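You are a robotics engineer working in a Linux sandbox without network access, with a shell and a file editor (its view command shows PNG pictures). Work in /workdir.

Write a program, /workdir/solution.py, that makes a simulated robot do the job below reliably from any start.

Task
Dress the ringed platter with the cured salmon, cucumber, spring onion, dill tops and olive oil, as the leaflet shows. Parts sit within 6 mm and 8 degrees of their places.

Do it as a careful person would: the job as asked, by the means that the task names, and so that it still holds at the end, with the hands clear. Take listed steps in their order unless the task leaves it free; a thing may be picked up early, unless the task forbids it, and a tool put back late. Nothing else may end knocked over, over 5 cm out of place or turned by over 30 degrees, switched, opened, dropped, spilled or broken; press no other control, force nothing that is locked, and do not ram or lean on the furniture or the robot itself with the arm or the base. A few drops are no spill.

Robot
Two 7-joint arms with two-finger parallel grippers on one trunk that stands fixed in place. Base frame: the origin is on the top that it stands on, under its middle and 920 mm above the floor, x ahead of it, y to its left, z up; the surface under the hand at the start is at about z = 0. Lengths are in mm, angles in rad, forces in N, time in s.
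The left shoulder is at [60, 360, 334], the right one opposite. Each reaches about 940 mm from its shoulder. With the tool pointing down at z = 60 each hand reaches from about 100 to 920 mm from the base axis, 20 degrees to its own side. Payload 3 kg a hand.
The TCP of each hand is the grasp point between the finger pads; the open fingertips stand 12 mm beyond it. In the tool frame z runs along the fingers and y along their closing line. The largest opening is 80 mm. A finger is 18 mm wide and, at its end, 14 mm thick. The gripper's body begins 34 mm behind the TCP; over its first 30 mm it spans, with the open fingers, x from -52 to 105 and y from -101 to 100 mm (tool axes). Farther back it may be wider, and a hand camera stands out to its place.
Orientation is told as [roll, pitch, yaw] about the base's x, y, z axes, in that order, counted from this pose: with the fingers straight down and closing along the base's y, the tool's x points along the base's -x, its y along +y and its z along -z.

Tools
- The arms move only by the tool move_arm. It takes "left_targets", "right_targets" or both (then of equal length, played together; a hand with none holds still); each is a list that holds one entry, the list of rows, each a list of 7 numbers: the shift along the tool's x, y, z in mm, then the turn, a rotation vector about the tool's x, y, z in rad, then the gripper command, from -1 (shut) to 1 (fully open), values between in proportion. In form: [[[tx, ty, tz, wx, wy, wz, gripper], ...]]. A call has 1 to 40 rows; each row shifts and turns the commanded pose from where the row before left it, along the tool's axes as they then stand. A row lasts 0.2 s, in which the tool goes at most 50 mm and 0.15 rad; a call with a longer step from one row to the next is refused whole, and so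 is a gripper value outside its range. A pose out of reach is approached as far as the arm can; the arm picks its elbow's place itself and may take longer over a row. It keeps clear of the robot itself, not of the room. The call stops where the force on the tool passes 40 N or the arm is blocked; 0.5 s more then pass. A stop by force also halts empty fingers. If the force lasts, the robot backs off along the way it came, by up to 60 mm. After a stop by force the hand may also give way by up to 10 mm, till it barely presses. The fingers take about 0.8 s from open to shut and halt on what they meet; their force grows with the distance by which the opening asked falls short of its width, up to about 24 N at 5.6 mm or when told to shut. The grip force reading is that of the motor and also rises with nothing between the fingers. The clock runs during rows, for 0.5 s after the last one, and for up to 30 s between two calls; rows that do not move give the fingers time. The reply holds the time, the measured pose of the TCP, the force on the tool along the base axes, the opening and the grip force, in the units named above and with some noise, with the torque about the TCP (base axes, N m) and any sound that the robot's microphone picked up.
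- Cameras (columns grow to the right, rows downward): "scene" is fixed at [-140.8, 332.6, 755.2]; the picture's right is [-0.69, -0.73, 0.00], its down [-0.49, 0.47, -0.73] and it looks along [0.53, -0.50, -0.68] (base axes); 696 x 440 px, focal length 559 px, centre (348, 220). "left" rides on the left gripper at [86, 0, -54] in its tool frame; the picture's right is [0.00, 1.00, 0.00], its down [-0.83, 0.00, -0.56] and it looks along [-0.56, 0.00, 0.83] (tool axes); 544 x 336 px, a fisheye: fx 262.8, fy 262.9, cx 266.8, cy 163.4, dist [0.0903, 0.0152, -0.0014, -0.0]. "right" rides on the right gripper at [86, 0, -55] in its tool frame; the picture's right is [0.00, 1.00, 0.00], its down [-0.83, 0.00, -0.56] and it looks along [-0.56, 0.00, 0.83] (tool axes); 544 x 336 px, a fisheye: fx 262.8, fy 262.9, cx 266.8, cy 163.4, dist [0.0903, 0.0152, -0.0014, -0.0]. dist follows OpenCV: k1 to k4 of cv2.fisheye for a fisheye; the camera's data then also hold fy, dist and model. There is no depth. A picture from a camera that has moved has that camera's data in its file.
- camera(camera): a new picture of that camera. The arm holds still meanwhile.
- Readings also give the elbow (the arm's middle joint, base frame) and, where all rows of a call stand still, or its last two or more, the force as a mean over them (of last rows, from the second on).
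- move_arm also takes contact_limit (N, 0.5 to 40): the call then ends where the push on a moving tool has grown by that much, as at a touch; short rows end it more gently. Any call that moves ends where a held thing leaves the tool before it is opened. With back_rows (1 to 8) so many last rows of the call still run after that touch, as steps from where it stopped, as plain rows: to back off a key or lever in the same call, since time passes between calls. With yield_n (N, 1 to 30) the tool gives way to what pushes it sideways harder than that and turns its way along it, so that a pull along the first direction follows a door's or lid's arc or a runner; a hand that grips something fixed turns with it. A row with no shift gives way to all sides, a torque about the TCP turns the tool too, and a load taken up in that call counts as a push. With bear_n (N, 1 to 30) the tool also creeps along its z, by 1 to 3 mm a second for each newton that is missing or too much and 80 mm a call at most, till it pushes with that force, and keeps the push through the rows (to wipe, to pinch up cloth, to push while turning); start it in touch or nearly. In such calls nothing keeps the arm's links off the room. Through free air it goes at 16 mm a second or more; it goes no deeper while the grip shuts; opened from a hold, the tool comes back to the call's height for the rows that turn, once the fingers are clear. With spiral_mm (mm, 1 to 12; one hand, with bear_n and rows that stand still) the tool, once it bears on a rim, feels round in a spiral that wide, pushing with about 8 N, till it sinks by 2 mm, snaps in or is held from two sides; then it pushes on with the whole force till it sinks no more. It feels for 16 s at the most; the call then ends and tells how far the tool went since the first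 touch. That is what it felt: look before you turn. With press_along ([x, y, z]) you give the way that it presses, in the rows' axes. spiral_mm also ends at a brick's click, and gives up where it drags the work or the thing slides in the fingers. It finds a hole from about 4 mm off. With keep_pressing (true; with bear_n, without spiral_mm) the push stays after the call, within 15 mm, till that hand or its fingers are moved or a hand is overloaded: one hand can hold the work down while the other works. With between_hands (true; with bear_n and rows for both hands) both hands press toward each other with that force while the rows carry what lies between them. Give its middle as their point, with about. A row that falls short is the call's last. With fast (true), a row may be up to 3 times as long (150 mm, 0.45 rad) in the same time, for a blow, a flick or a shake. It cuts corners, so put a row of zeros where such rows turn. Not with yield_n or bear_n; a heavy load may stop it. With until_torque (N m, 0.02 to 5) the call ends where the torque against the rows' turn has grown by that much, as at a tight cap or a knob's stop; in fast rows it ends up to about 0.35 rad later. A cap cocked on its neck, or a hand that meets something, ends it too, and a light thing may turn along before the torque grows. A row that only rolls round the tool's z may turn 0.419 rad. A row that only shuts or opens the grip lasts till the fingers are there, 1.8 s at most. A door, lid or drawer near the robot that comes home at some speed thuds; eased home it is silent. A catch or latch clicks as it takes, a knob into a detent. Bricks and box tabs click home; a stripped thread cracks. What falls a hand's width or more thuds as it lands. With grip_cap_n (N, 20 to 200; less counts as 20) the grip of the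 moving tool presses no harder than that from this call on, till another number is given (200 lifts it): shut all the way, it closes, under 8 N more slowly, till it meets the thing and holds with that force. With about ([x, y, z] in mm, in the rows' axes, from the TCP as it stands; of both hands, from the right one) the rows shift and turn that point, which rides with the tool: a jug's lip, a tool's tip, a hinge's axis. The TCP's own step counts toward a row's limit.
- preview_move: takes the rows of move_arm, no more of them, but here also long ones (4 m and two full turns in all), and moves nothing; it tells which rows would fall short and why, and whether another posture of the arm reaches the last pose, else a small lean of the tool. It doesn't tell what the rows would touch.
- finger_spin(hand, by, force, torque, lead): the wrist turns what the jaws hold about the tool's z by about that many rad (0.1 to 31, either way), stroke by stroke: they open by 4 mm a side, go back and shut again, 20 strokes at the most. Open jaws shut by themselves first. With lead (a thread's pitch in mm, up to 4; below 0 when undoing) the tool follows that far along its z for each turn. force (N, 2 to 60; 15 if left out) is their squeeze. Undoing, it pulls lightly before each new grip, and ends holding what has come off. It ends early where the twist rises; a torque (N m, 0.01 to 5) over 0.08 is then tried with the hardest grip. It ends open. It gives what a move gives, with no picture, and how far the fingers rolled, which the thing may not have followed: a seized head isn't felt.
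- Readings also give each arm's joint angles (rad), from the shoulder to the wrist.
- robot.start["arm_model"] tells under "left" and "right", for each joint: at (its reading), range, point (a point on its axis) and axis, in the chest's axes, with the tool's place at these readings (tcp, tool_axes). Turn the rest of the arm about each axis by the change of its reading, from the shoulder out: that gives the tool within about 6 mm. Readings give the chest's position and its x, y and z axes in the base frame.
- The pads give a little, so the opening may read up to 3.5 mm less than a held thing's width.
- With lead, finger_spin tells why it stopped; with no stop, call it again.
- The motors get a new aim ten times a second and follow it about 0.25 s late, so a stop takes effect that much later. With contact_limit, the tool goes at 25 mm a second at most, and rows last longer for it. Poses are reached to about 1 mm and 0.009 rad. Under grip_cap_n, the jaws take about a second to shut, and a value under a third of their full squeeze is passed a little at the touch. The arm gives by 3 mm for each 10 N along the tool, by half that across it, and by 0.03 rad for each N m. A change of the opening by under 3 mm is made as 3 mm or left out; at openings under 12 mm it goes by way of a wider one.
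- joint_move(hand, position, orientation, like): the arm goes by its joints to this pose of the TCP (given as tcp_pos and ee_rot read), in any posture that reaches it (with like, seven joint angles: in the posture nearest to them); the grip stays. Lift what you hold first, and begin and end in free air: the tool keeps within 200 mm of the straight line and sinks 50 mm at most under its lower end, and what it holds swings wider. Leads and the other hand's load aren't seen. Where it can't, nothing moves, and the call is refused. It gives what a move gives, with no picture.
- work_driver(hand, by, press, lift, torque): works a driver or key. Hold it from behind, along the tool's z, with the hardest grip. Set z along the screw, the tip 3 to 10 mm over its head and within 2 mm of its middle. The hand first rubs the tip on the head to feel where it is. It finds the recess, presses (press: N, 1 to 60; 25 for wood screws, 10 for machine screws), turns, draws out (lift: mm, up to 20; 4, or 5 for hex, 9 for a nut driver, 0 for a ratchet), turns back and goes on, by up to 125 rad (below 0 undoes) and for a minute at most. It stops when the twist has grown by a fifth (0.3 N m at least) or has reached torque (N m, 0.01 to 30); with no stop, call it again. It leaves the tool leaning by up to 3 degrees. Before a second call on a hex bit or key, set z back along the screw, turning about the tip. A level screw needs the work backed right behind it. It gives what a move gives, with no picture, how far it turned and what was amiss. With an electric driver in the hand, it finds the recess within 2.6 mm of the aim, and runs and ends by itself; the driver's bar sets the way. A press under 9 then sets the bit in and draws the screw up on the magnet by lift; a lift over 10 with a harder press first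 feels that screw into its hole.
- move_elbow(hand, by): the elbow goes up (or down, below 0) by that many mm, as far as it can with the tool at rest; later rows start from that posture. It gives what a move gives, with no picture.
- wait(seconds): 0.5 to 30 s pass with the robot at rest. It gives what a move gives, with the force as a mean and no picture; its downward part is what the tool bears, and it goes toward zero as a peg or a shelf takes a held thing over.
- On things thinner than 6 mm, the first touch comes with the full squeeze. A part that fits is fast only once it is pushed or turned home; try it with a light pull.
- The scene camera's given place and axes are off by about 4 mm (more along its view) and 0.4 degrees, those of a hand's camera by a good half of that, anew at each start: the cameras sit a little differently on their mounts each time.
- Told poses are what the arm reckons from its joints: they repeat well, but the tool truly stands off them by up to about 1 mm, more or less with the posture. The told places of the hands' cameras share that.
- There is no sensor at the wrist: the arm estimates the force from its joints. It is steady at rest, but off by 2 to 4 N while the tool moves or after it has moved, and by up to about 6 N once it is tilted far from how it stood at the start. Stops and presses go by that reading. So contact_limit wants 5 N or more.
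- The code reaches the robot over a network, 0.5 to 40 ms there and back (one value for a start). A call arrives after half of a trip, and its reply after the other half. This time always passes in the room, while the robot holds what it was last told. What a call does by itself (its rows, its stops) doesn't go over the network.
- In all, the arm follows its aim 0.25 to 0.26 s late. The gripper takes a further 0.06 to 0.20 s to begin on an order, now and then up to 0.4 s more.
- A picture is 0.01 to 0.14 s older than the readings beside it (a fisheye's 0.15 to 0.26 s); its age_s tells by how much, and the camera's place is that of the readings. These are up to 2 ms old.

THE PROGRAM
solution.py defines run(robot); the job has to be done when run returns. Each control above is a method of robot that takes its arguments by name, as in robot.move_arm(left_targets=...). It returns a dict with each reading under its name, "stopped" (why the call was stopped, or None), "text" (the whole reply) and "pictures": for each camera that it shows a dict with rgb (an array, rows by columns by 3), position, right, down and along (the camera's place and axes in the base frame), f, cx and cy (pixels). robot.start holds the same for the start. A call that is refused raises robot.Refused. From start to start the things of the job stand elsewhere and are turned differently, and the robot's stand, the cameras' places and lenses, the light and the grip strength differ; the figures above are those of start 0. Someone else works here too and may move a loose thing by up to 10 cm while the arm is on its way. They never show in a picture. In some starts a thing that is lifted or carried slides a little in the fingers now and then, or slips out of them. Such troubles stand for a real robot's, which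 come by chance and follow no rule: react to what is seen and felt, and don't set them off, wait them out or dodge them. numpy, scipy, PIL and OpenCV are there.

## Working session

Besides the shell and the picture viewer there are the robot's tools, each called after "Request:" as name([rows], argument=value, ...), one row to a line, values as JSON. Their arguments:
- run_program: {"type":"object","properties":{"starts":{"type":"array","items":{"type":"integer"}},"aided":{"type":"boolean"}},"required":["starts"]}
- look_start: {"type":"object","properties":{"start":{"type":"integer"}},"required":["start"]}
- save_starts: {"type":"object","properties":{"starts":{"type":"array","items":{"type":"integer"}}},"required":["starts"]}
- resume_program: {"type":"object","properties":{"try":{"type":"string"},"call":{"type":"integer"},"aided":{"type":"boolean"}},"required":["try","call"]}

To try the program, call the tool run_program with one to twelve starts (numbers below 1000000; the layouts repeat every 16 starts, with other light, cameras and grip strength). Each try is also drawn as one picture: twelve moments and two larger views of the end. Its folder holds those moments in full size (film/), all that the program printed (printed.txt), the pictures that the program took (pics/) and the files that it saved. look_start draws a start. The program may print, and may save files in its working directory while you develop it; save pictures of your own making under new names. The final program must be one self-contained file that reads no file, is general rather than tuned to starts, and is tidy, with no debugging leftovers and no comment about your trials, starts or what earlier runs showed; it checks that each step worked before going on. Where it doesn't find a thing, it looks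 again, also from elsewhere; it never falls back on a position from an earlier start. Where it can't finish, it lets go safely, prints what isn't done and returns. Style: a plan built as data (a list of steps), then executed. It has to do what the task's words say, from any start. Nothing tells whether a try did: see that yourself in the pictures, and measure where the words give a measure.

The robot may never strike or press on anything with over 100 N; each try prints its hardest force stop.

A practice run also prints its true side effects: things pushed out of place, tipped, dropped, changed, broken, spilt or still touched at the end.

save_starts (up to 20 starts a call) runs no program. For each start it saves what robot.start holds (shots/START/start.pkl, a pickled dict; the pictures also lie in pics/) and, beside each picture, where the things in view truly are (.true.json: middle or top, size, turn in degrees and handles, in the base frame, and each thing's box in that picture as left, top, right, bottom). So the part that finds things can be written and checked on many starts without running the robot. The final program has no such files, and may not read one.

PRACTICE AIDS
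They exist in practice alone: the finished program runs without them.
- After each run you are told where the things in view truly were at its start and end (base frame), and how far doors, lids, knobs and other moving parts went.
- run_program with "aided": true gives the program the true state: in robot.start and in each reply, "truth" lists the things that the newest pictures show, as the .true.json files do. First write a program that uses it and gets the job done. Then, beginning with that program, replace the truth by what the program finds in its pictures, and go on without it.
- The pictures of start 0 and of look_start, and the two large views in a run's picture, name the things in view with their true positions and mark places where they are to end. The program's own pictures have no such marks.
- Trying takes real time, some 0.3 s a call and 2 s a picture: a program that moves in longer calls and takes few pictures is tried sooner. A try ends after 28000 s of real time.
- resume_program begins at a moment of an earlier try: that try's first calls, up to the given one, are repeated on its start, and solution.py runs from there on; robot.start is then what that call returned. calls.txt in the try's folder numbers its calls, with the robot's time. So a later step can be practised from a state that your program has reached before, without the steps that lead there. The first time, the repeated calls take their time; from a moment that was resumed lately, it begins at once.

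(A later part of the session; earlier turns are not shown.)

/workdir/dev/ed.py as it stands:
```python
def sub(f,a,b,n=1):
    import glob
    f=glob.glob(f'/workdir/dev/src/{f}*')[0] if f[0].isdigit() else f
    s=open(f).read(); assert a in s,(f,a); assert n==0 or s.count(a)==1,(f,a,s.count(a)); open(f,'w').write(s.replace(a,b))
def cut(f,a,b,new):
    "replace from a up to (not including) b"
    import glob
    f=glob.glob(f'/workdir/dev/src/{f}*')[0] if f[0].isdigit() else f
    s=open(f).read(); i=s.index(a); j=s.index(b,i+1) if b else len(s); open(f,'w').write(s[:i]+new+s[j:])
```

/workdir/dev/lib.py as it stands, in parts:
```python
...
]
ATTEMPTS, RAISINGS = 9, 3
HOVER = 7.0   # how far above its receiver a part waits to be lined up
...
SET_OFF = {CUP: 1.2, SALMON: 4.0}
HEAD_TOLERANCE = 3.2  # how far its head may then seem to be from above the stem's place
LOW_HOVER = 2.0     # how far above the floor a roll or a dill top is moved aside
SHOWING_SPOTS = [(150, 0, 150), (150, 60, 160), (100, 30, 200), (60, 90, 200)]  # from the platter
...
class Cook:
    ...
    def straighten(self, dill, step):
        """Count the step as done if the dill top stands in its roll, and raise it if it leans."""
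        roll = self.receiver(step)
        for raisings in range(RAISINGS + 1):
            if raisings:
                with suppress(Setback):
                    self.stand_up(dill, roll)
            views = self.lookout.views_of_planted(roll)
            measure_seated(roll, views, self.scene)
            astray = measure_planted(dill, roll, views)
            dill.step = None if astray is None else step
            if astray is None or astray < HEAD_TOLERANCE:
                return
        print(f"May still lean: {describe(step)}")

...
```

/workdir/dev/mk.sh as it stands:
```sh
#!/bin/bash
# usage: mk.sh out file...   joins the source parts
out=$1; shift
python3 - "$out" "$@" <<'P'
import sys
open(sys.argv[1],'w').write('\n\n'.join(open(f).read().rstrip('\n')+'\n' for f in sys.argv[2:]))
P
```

```bash
cd /workdir/dev; cat > e.py <<'E'
from ed import *
sub('85','ATTEMPTS, RAISINGS = 9, 3','ATTEMPTS = 9')
sub('85',"HEAD_TOLERANCE = 3.2  # how far its head may then seem to be from above the stem's place\n",
"""# How far its head may then seem to be from upright: at first, and after each raising, when what
# remains is ever more likely to be an error of measuring.
HEAD_TOLERANCES = (3.5, 4.3, 4.8, 5.3, 5.5)
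""")
sub('85',"for raisings in range(RAISINGS + 1):","for raisings, tolerance in enumerate(HEAD_TOLERANCES):")
sub('85',"astray < HEAD_TOLERANCE:","astray < tolerance:")
E
python3 e.py; ./mk.sh lib.py src/*.py; ./mk.sh ../solution.py src/*.py x_dev.py; cat x_dev.py; cat src/54_detect.py src/80_lookout.py
```

```text
# ---- development wrapper
import pickle,time,sys,copy,traceback
np.set_printoptions(precision=1,suppress=True,linewidth=200)
LOG=[];TR=[[]];CLOCK=[0];OUT=open('dev.txt','w')
def say(*a): print(f'{CLOCK[0]:6.0f} v{len(LOG)}',*a,file=OUT,flush=True)
def pp(p): return f'{p.kind.name[-4:]} {p.middle} t{p.tilt/DEG:.0f}' if p else 'None'
def near(p):
    T=[t for t in TR[0] if t['name'][-4:]==p.kind.name[-4:]]
    if not T: return ''
    t=min(T,key=lambda t:norm(p.middle-t['centre']));return f"| err {p.middle-t['centre']} T{t['tilt']}"
def ang(a,b): return round((np.degrees(np.arctan2(a[1],a[0])-np.arctan2(b[1],b[0]))+180)%360-180)
def raw(p): return p and (p.kind.name,p.foot,p.axis,p.step and PLAN.index(p.step))
def hook(cls,name,after=None,before=None):
    f=getattr(cls,name) if cls else globals()[name]
    def g(*a,**k):
        b=before and before(*a,**k)
        try: r=f(*a,**k)
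        except Setback as e: say('  setback in',name,e);raise
        after and after(r,*a,**k);return r
    setattr(cls,name,g) if cls else globals().__setitem__(name,g)
_run=run;_print=print;SEEN=[]
def print(*a,**k):
    if k: return _print(*a,**k)
    say('PRINT',*a);SEEN.append(a)
    if len(SEEN)<4 or 'views' in a: _print(*a)
def run(robot):
    t0=time.time();C=[]
    for n in ('camera','move_arm','joint_move','wait'):
        def w(f=getattr(robot,n),n=n,**k):
            d=f(**k);CLOCK[0]=d.get('time',CLOCK[0])
            if n=='camera': TR[0]=d.get('truth') or []
            if d.get('stopped'): say('  STOP',n,d['stopped'][11:75])
            return d
        setattr(robot,n,w)
    hook(Cook,'__init__',lambda r,s,*a:C.append(s))
    def view(r,s,picture,lens,tool,gap,bodies):
        arm=[a for a in C[0].arms if a.lens is lens][0];sc=C[0].scene
        tag=[f.name for f in traceback.extract_stack() if f.name not in('g','view','look','look_at','<listcomp>')][-3:]
        LOG.append(dict(picture=dict(picture,rgb=cv2.imencode('.png',picture['rgb'])[1]),tool=tool,gap=gap,bodies=bodies.astype(np.float32),tag=tag,side=arm.side,truth=TR[0],time=CLOCK[0],
            parts=[raw(p) for p in sc.parts],arms={a.side:dict(tool=a.tool,q=a.q,gap=a.gap,load=raw(a.load),opening=a.opening) for a in C[0].arms},step=STEP[0]))
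    STEP=[None];hook(View,'__init__',view)
    def st(s,step): STEP[0]=PLAN.index(step);s.is_done(step) or say('==',describe(step))
    hook(Cook,'attempt',before=st)
    hook(Lookout,'sweep',lambda r,s,*a:say('sweep',len(s.scene.parts),[pp(p) for p in s.scene.loose_parts()]))
    hook(Lookout,'inspect',lambda r,s,p:say('inspect',pp(r),r and near(r),'n',len(s.scene.parts)))
    hook(Lookout,'search_round',lambda r,s,p:say('search',p,len(s.scene.parts),pp(s.scene.parts[-1])))
    def desc(g,arms,p,seat):
        t=g.approach.tool;l=p.moved(inverse(t));h=carried(inverse(p.frame),t[None,:3,3])[0]
        say(f"plan {g.arm.side} {type(g.goal).__name__}{getattr(g.goal,'standing','')} cost {g.cost:.1f} lean {angle_between(t[:3,2],-UP)/DEG*np.sign(t[2,0]):.0f} axis {np.degrees(np.arctan2(l.axis[0],-l.axis[2])):.0f} h {h[2]:.0f} off {norm(h[:2]):.0f} w {g.holds.pinch.width}")
    hook(Cook,'choose_grasp',desc)
    hook(Arm,'set_gap',lambda r,s,*a:traceback.extract_stack()[-3].name=='squeeze' and (s.grip_force>.5 or s.asked_gap<33) and say('squeeze ask %.1f gap'%s.asked_gap,s.gap,'F',s.grip_force))
    hook(Arm,'move',lambda r,s,t,*a,**k:r>.8 and say('move short',(s.tool-t)[:3,3],'F',s.grip_force))
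    hook(Arm,'travel');hook(Arm,'travel_to_any');hook(Cook,'take');hook(Cook,'deliver')
    def ft(r,guess,views,scene,doubt,but=()):
        who=traceback.extract_stack()[-3].name
        if who in('grip','measure_seated','measure_load'): say(' fit',who,'moved',r[0].middle-guess.middle,'%.0f deg a%.2f'%(angle_between(r[0].axis,guess.axis)/DEG,r[1]),pp(r[0]),near(r[0]),*([a.error for a in C[0].arms] if who!='grip' else []))
    hook(None,'fit',ft)
    def state(arm,p=None):
        if p is None: robot.camera(camera=arm.other.side);p=arm.load.moved(arm.tool)
        T=[t for t in TR[0] if norm((np.array(t['centre'])-p.middle)[:2])<20];b=unit(p.belly*[1,1,0]);F=np.array([b,np.cross(UP,b)])
        d=[t for t in T if 'dill' in t['name']];s=[t for t in T if 'salmon' in t['name']]
        o=min((C[0].place(q) for q in PLAN[1:]),key=lambda q:norm((q-p.middle)[:2]))
        return ' '.join(f"{t['name'][0]} T{t['tilt']} {F@(t['centre']-o)} z{t['centre'][2]:.0f}" for t in d+s)
    hook(None,'measure_planted',lambda r,p,roll,vs:say('after',state(None,p).replace(' s T',' m%.1f s T'%(r or -1)) if TR[0] else 'm%.1f'%(r or -1),'dir',ang(p.axis,bushy_side(p)),'spin',[ang(heading(t['yaw']*DEG),bushy_side(p)) for t in TR[0] if 'dill' in t['name'] and norm(p.middle-t['centre'])<25]))
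    hook(None,'plan_regrip',lambda g,arms,p:desc(g,arms,p,None))
    hook(Cook,'lower',lambda r,s,arm,t:arm.load.kind is DILL and TR[0] and say('lowered',state(arm)))
    def lg(s,arm,way):
        l=arm.load
        if l.kind is DILL:
            if l.moved(arm.tool).tilt<.3 and TR[0]: say('before',state(arm))
            T=[t for t in TR[0] if 'dill' in t['name'] and norm(t['centre']-l.moved(arm.tool).middle)<40];sd=np.degrees(np.arctan2(arm.tool[1,0],arm.tool[0,0]));b=l.moved(arm.tool).belly
            say(f"release {arm.side} side {sd:.0f} gap {arm.gap} stem y {l.at(58)[1]:.1f} belly {(np.degrees(np.arctan2(b[1],b[0]))-sd+180)%360-180:.0f} spin",T and round((T[0]['yaw']-sd+180)%360-180))
    hook(Cook,'let_go',before=lg)
    hook(None,'is_gone',lambda r,p,*a:r and say('GONE',pp(p),traceback.extract_stack()[-3].name))
    EXTRA(locals())
    try: _run(robot)
    except Exception: say(traceback.format_exc());print(traceback.format_exc()[-600:])
    finally:
        sc=dict(vars(C[0].scene));sc['parts']=[raw(p) for p in sc['parts']]
        pickle.dump((LOG[:70],sc,{a.side:(a.lens.correction,a.lens.white) for a in C[0].arms}),open('log.pkl','wb'));[pickle.dump(LOG[i:i+70],open(f'log_{i:03d}.pkl','wb')) for i in range(70,len(LOG),70)];print(len(LOG),'views',round(time.time()-t0),'s');OUT.close()
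def EXTRA(env): pass
# ---------------------------------------------------------------- finding parts

VOXEL = 4.0
FAIR_AGREEMENT = 0.45
DILL_PLAY = 2.4  # how far a dill top's stem can stand off the middle of a roll's hole


def carve(views, points, colour, scene):
    """How surely each point lies in something of the colour that is none of the known parts."""
    flat = points.reshape(-1, 3)
    hits, misses, open_ = np.zeros(len(flat)), np.zeros(len(flat)), np.arange(len(flat))
    for view in views:
        spots = view.project(flat[open_])
        shown = view.shows(flat[open_], spots)
        weight = sample(view.unexplained(scene), spots[shown])
        value = sample(cv2.dilate(view.mask(colour), np.ones((2, 2))), spots[shown] + 0.5)
        hits[open_[shown]] += weight * value
        misses[open_[shown]] += weight * (1 - value)
        open_ = open_[misses[open_] < 3.5 + 2 * hits[open_]]
    return (hits / (hits + misses + 0.01) * ramp(hits, 1.0, 1.5)).reshape(points.shape[:-1])


def best_views(views, point, count=5):
    """Views that show the surroundings of the point from near by and from different sides."""
    around = point + circle(22, 0, 8)
    worth = np.array([view.shows(around).mean() ** 2 / view.pixel_size(point) for view in views])
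    lines = np.array([view.eye - point for view in views])
    chosen = []
    while len(chosen) < count and worth.max() > 0.01:
        chosen.append(views[worth.argmax()])
        worth *= ramp(angle_between(lines, lines[worth.argmax()]), 0, 30 * DEG)
    return chosen


def face_colours(part, views, height, radii):
    """Colours on rings across the part at that height, from the view that faces them best."""
    outward = part.axis * np.sign(height - part.kind.height / 2)
    points = carried(part.frame, circle(np.array(radii)[:, None, None], height, 36))
    facing = [np.cos(angle_between(view.eye - part.middle, outward)) * view.shows(points).mean()
              for view in views]
    view = views[np.argmax(facing)]
    return sample(view.rgb, view.project(points)) * 100 / view.lens.white


def paleness(part, views):
    """How pale the green on top of the part is: a cup's cut face is, a curl's skin is not."""
    r, g, b = np.moveaxis(face_colours(part, views, 25, (15, 17, 19, 21)), -1, 0)
    return np.median((b / (g + 5) * (b < 0.9 * g)).max(0))


def turned_round(part):
    return Part(part.kind, part.at(part.kind.outline[-1][0]), -part.axis)


def flat_end_down(part, views):
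    """A lying salmon roll, with its foot at the end that is smooth."""
    roughness = [np.log(face_colours(part, views, height, (7, 9, 11))[..., 0] + 6).std()
                 for height, _ in part.kind.outline]
    return part if roughness[0] < roughness[1] else turned_round(part)


def drooping(part, views, scene, but):
    """A dill top in the rack, leaning to the side to which its head spreads."""
    sides = unit(np.cross(UP, [view.eye - part.middle for view in views]))
    steps, offsets = np.arange(-22, 23), []
    for view, side in zip(views, sides):
        points = part.at(np.arange(45, 95)[:, None, None]) + steps[:, None] * side
        green = sample(view.mask("green") * view.unexplained(scene, but), view.project(points))
        offsets.append((green @ steps).sum() / (green.sum() + 1))
    axis = unit(UP + 3 * DEG * unit(np.linalg.lstsq(sides, offsets, rcond=0.1)[0]))
    return Part(part.kind, part.at(28) - 28 * axis, axis)


def settled(part, views, scene, but=()):
    """A part that seems to stand level or in the rack, taken as standing exactly so."""
    if part.kind.slender:
        if part.tilt < 25 * DEG:
            foot = np.r_[part.middle[:2], RACK_FLOOR]
            if scene.rack_distance(foot[None])[0] < 0:
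                part = fit(Part(part.kind, foot, UP), views, scene, SOCKETED, but)[0]
                return drooping(part, views, scene, but) if part.kind is DILL else part
        return part
    ground = scene.support(part.foot[None])[0]
    ends = np.array([part.foot, part.at(part.kind.height)])
    lying = np.r_[part.middle[:2], ground + part.kind.outline[0][1]]
    if abs(part.axis[2]) < 0.2 and norm(part.middle - lying) < 4 and not np.ptp(scene.support(ends)):
        axis = unit(part.axis * [1, 1, 0])
        return Part(part.kind, lying - axis * part.kind.height / 2, axis)
    level = np.ptp(scene.support(part.foot + circle(0.3 * part.kind.radius, 0, 8))) == 0
    if part.tilt > (10 if level else 6) * DEG or abs(part.foot[2] - ground) > 3.5:
        return part
    if scene.support(part.foot + circle(part.kind.radius - 2, 0, 16)).max() > ground:
        return part
    return fit(Part(part.kind, np.r_[part.middle[:2], ground], UP), views, scene, LEVEL, but)[0]


def round_part_at(middle, kind, views, scene):
    """The best account of a round part at about that place, and how well it agrees."""
    def attempt(kind, axis):
        return fit(Part(kind, middle - axis * kind.height / 2, axis), views, scene, ROUGH)

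    part, agreement = attempt(kind, UP)
    if kind is CURL:
        cup, as_cup = attempt(CUP, UP)
        if paleness(part, views) + as_cup - agreement > 0.22:
            part, agreement = cup, as_cup
    if kind is SALMON or part.kind is CURL and agreement < 0.55:
        lying = max((attempt(kind, axis) for axis in circle(1.0, 0, 8)[:4]), key=lambda f: f[1])
        if lying[1] > agreement + 0.04:
            part, agreement = lying
    if part.tilt > 130 * DEG:
        part = turned_round(part)
    return part, agreement


def find_round_parts(views, scene, points, kind):
    """Enter in the scene the parts of the kind's colour and size that it lacks."""
    filled = carve(views, points, kind.colour, scene) * scene.may_hold_part(points)
    sides = np.array([1.25 * kind.radius, 1.25 * kind.radius, 4 if kind is OIL else 16]) / VOXEL
    if kind is OIL:
        sides[:2] = 4
    solid = ndimage.uniform_filter(filled, sides.round()) > 0.68
    score = ndimage.gaussian_filter(filled, kind.radius / VOXEL / 2, mode="constant") * solid
    raised = points[..., 2] - scene.support(points[:, :, :1]) - kind.height / 2
    score *= np.where(np.abs(raised) < 6, 2, 1)
    while score.max() > 0:
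        index = np.unravel_index(score.argmax(), score.shape)
        middle = points[index] - UP * (raised[index] if abs(raised[index]) < 6 else 0)
        score *= norm((points - middle) * [1, 1, 0.4]) > 1.3 * kind.radius
        part, agreement = round_part_at(middle, kind, best_views(views, middle), scene)
        if agreement > FAIR_AGREEMENT and scene.has_room_for(part):
            scene.parts.append(part)


def longest_streak(filled, points):
    """The two ends of the best filled straight line of voxels, or None."""
    seeds = np.argwhere(filled > 0.6)
    if not len(seeds):
        return None
    seeds = seeds[::1 + len(seeds) // 1500]
    rise = (np.arange(300) + 0.5) / 300
    ways = heading(2.4 * np.arange(300)) * np.sqrt(1 - rise ** 2)[:, None] + rise[:, None] * UP
    soft = 0.7 * filled + 0.3 * ndimage.gaussian_filter(filled, 1.0)

    def along(seed, way, steps):
        index = seed[..., None, :] + way[..., None, :] * steps[:, None]
        return ndimage.map_coordinates(soft, np.moveaxis(index, -1, 0), order=1)

    score = along(seeds[:, None], ways, np.linspace(-6.5, 6.5, 10)).mean(-1)
    k, j = np.unravel_index(score.argmax(), score.shape)
    if score[k, j] < 0.33:
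        return None
    steps = np.arange(0, 14, 0.5)
    ends = [sign * steps[np.cumsum(along(seeds[k], sign * ways[j], steps) - 0.3).argmax()]
            for sign in (-1, 1)]
    return [points[tuple(seeds[k])] + VOXEL * end * ways[j] for end in ends]


def find_parts_in_rack(views, scene, points):
    """Enter in the scene the parts in the holes of the rack that it lacks."""
    for foot in carried(scene.rack, np.array([(x, 0, RACK_FLOOR) for x in RACK_HOLES])):
        stalk = foot + circle(1.5, 0, 4) + UP * np.arange(26, 56, 3)[:, None, None]
        if (norm(points[..., 0, :] - foot).min() < 10 and scene.has_room_for(Part(ONION, foot, UP))
                and carve(views, stalk, "green", scene).mean() > 0.5):
            near = best_views(views, foot + 40 * UP)
            guesses = [fit(Part(kind, foot, UP), near, scene, SOCKETED)[0] for kind in (ONION, DILL)]
            cover = overlaps(guesses, near, scene)
            if cover.max() > 0.25:
                scene.parts.append(guesses[cover.argmax()])


def find_slender_parts(views, scene, points):
    """Enter in the scene the onion brushes and dill tops that it lacks."""
    filled = carve(views, points, "green", scene) * scene.may_hold_part(points)
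    while (ends := longest_streak(filled, points)) is not None:
        middle, axis = np.mean(ends, 0), unit(ends[1] - ends[0] + 1e-3 * UP)
        near = best_views(views, middle)
        guesses = [Part(kind, head - way * (kind.height + 1), way) for kind in (ONION, DILL)
                   for head, way in zip(ends, (-axis, axis))]
        guesses = [fit(guess, near, scene, ROUGH)[0] for guess in guesses]
        guesses = [replace(guess, foot=guess.at(shift)) for guess in guesses
                   for shift in range(-32, 25, 4)]
        cover = overlaps(guesses, near, scene)
        part, agreement = fit(guesses[cover.argmax()], near, scene, CLOSE)
        streak = Part(ONION, middle - axis * ONION.height / 2, axis)
        filled *= streak.distance(points) > 1
        if agreement > FAIR_AGREEMENT and scene.has_room_for(part):
            scene.parts.append(part)
            left = filled > 0.1
            filled[left] = carve(views, points[left], "green", scene)


def find_parts(views, scene, low, high):
    """Enter in the scene all parts between two corners of the counter that it lacks."""
    points = np.stack(np.mgrid[low[0]:high[0]:VOXEL, low[1]:high[1]:VOXEL, 2:96:VOXEL], -1)
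    known = len(scene.parts)
    for kind in (CURL, SALMON, OIL):
        find_round_parts(views, scene, points, kind)
    if scene.rack is not None:
        find_parts_in_rack(views, scene, points)
    find_slender_parts(views, scene, points)
    for part in scene.parts[known:]:
        measure(part, views, scene)
    for part in scene.parts[known:][::-1]:
        if not scene.has_room_for(part):
            scene.parts.remove(part)


def is_gone(part, views, scene):
    """Whether a view has a free sight of where the part was, and does not show it there."""
    if part.kind.slender:
        core = np.array([part.at(h) for h in np.linspace(4, 0.85 * part.kind.height, 16)])
    else:
        height = part.kind.outline[0][0] + 3 if part.kind is OIL else 0.75 * part.kind.height
        core = carried(part.frame, circle(0.55 * part.kind.radius, height, 16))
    shares = []
    for view in views:
        free = view.shows(core) & ~scene.hides(core, view.eye, [part])
        if free.sum() > 5:
            mask = cv2.dilate(view.mask(part.kind.colour), np.ones((5, 5)))
            shares.append(sample(mask, view.project(core[free])).mean())
    return bool(shares) and np.mean(shares) < 0.6


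def measure(part, views, scene):
    """Bring a part of the scene up to date, and tell whether the views bear it out."""
    views = best_views(views, part.middle)
    found, agreement = fit(part, views, scene, CLOSE, [part])
    if agreement < FAIR_AGREEMENT:
        return False
    found = settled(found, views, scene, [part])
    part.foot, part.axis = found.foot, found.axis
    return True


def measure_seated(part, views, scene):
    """The same for a part that was set into another; a slender one can only tip in its hole."""
    found, agreement = fit(part, views, scene, LEVEL, [part])
    needed = 0.3 if part.kind is OIL else FAIR_AGREEMENT  # its rim hardly shows against white
    if agreement < needed or is_gone(part, views, scene):
        return False
    if part.kind.slender:
        part.axis = unit(found.at(part.kind.outline[-1][0] - 4) - part.foot)
    else:
        part.foot = found.foot
    return True


def bushy_side(dill):
    return turn(UP, 30 * DEG) @ dill.belly


def measure_planted(dill, roll, views):
    """Bring a dill top in a roll up to date by its head, since its stem hardly shows.

    Returns how far that is from where it would be if upright, or None if it is not there.
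    """
    offsets = np.mgrid[-22:23, -22:23, 44:66].reshape(3, -1).T
    leaves = np.prod([sample(view.mask("leaf"), view.project(roll.foot + offsets))
                      for view in views], 0)
    head = leaves @ offsets * [1, 1, 0] / (leaves.sum() + 1)
    if leaves.sum() < 300 or norm(head) > 13:
        return None
    foot = unit(head) * np.interp(norm(head), (DILL_PLAY, 2.5 * DILL_PLAY), (DILL_PLAY, -DILL_PLAY))
    dill.foot = roll.foot + foot
    dill.axis = unit(DILL_PLAY * unit(head) - foot + SALMON.height * UP)
    return norm(head - DILL_PLAY * bushy_side(dill))
# ---------------------------------------------------------------- keeping track of the counter

SURVEY_HEIGHT, SWEEP_HEIGHT = 440.0, 290.0
# Where to look for the platter: ahead of the robot first, then farther to the sides.
SURVEY_SPOTS = [[(480, -400), (340, -280), (480, -130), (340, 20)],
                [(480, 150), (340, 280), (340, -560)]]
# Where to look for the parts, counted from the platter.
SWEEP_SPOTS = [(130, -280), (-70, -330), (-40, -200), (130, -100), (-80, -10), (130, 80),
               (-100, 170), (170, 260), (-60, 330), (200, 370)]


class Lookout:
    """Maps the counter with the hand cameras and keeps the map up to date."""

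    def __init__(self, arms, scene):
        self.arms, self.scene = arms, scene
        self.sweeps = 0
        self.platter_lost = False

    def survey(self):
        arm, scene, views = self.arms[0], self.scene, []
        arm.take_the_floor()
        for spots in SURVEY_SPOTS:
            views += self.views_down([(x, y, SURVEY_HEIGHT) for x, y in spots], 90 * DEG)
            if self.find_platter(views):
                break
        else:
            raise Setback("the ringed platter is not to be seen")
        self.sweep(views)
        scene.unknown = 0.0

    def views_down(self, eyes, bearing):
        """Pictures straight down from as many of the places as a hand can reach."""
        views = []
        for eye in eyes:
            for arm in self.arms:
                with suppress(Setback):
                    arm.take_the_floor()
                    views.append(arm.look_down(np.array(eye, float), bearing))
                    break
        return views

    def find_platter(self, views):
        """Enter the platter and the leaflet in the scene, and tell whether they were found."""
        scene = self.scene
        for middle, _ in sorted(find_discs(views), key=lambda disc: abs(disc[1] - PLATTER_RADIUS)):
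            for arm in self.arms:
                arm.lens.white = platter_white(views, middle)
            leaflet = find_leaflet(views, middle)
            if leaflet is not None:
                scene.platter, scene.leaflet, scene.unknown = pose(middle), leaflet, DILL.height
                if self.calibrate(views):
                    return True
        return False

    def calibrate(self, survey):
        """Calibrate both cameras on the disc taken for the platter; tell whether it has rings."""
        scene, views = self.scene, list(survey)
        for arm in self.arms[::-1]:
            arm.take_the_floor()
            own = []
            for distance, slant in ((270, 15), (200, 35), (200, 35), (220, 30)):
                target = scene.platter[:3, 3] + PLATTER_RIM * UP
                with suppress(Setback):
                    own.append(arm.look_at(target, distance, slant * DEG, own[1:]))
            views += own
        lenses = [arm.lens for arm in self.arms if any(view.lens is arm.lens for view in views)]
        middle, scene.platter_radius = fit_rim(views, scene.platter[:3, 3], lenses)
        for lens in lenses:
            lens.white = platter_white([view for view in views if view.lens is lens], middle)
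        for view in views:
            view.masks.clear()
        clearness, bearing = ring_pattern(views[len(survey):], middle)
        scene.platter = pose(middle, turn(UP, bearing))
        return clearness > 0.04

    def sweep(self, earlier=()):
        """Look over the whole counter, from other places each time, and map it anew."""
        scene = self.scene
        middle = scene.platter[:3, 3] + 30 * min(self.sweeps, 1) * heading(2.4 * self.sweeps)
        self.sweeps += 1
        views = self.views_down([middle + (x, y, SWEEP_HEIGHT) for x, y in SWEEP_SPOTS], 0)
        views += earlier
        scene.rack = find_rack(views, scene)
        map_surfaces(views, scene)
        self.review(views, (90, middle[1] - 370), (760, middle[1] + 440))

    def review(self, views, low, high):
        """Between two corners, forget the loose parts that are gone and enter the new ones."""
        scene = self.scene
        for part in scene.loose_parts():
            inside = (part.middle[:2] > low).all() and (part.middle[:2] < high).all()
            if inside and is_gone(part, best_views(views, part.middle), scene):
                scene.parts.remove(part)
        find_parts(views, scene, low, high)

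    def views_of(self, point, distance, slant, sides):
        """A picture of the point for each entry of `sides`, which lists the sides to prefer."""
        views = []
        right, left = self.arms
        far = norm(point - right.chain.shoulder) > norm(point - left.chain.shoulder) + 130
        for toward in sides:
            for arm in (left, right) if right.load or far and not left.load else (right, left):
                with suppress(Setback):
                    arm.take_the_floor()
                    views.append(arm.look_at(point, distance, slant, views, toward))
                    break
        if len(views) < 2:
            raise Setback("no camera gets a look at a place")
        return views

    def platter_views(self, arms):
        """A picture from each of the hands where it is, set right by the platter's rim."""
        views = [arm.look() for arm in arms]
        errors = [register(view, self.scene) for view in views]
        for arm, error in zip(arms, errors):
            arm.error = np.zeros(3) if error is None else error
        self.platter_lost = len(views) > 1 and all(error is None for error in errors)
        if self.platter_lost:
            raise Setback("the platter is not where it was")
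        return views

    def views_round(self, point, distance=200, slant=45 * DEG, sides=((),) * 3):
        """Pictures of a point on the platter from three sides, set right by its rim."""
        views = self.views_of(point, distance, slant, sides)
        for view in views:
            register(view, self.scene)
        return views

    def views_of_planted(self, roll):
        """Pictures of what stands in the roll, from sides that show little green behind it."""
        outward = unit((roll.foot - self.scene.platter[:3, 3]) * [1, 1, 0])
        sides = turn(UP, np.array([0, 140, -140]) * DEG) @ outward
        return self.views_round(roll.at(34), 145, 62 * DEG, sides[:, None])

    def measure_from_above(self, part):
        views = self.views_round(part.at(part.kind.height), 175, 12 * DEG)
        measure_seated(part, views, self.scene)

    def find_platter_again(self):
        scene, old = self.scene, self.scene.platter
        views = self.views_of(old[:3, 3], 330, 20 * DEG, [()] * 3)
        for middle, _ in find_discs(views):
            if norm(middle - old[:3, 3]) < 150:
                scene.platter = pose(middle, turn(UP, ring_pattern(views, middle)[1]))
                self.platter_lost = False
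        for part in set(scene.parts) - set(scene.loose_parts()):
            part.foot = part.moved(scene.platter @ inverse(old)).foot

    def look_over_platter(self):
        """Take back the steps whose parts are no longer on the platter."""
        views = self.views_round(self.scene.platter[:3, 3] + 30 * UP, 260)
        for part in self.scene.parts:
            if part.step and is_gone(part, views, self.scene):
                part.step = None

    def search_round(self, point):
        views = self.views_of(point * [1, 1, 0], 240, 28 * DEG, [()] * 4)
        self.review(views, point[:2] - 150, point[:2] + 150)

    def inspect(self, part):
        """Look closely at where the part was; return the part that is there now, or None."""
        scene, middle = self.scene, part.middle
        views = self.views_of(middle, 175, 32 * DEG, [()] * 3)
        scene.parts.remove(part)
        self.review(views, middle[:2] - 125, middle[:2] + 125)
        found = min(scene.loose_parts(), key=lambda other: norm(other.middle - middle), default=None)
        if found is None or norm(found.middle - middle) > 20:
            if is_gone(part, views, scene) or not measure(part, views, scene):
                return None
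            scene.parts.append(found := part)
        found.inspected, found.failures = True, part.failures
        if found.kind is SALMON and found.tilt > 60 * DEG:
            views = self.views_of(middle, 150, 55 * DEG, [[found.axis], [-found.axis]])
            turned = flat_end_down(found, views)
            found.foot, found.axis = turned.foot, turned.axis
        return found

    def inspect_lookalikes(self, kind):
        for part in self.scene.loose_parts():
            alike = (part.kind.colour, part.kind.slender) == (kind.colour, kind.slender)
            if alike and not part.inspected and part in self.scene.parts:
                self.inspect(part)
            if self.scene.loose_parts(kind):
                return

    def find(self, kind, near):
        """A loose part of the kind, freshly measured."""
        searches = [self.sweep, lambda: self.inspect_lookalikes(kind)]
        for _ in range(10):
            loose = self.scene.loose_parts(kind)
            if loose:
                part = self.inspect(min(loose, key=lambda p: (p.failures, norm(p.middle - near))))
                if part and part.kind is kind:
                    part.belly = unit(part.axis * part.axis[2] - UP)
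                    return part
            elif searches:
                searches.pop(0)()
        for part in self.scene.loose_parts():
            part.inspected = False
        raise Setback(f"no {kind.name} is to be seen")
```

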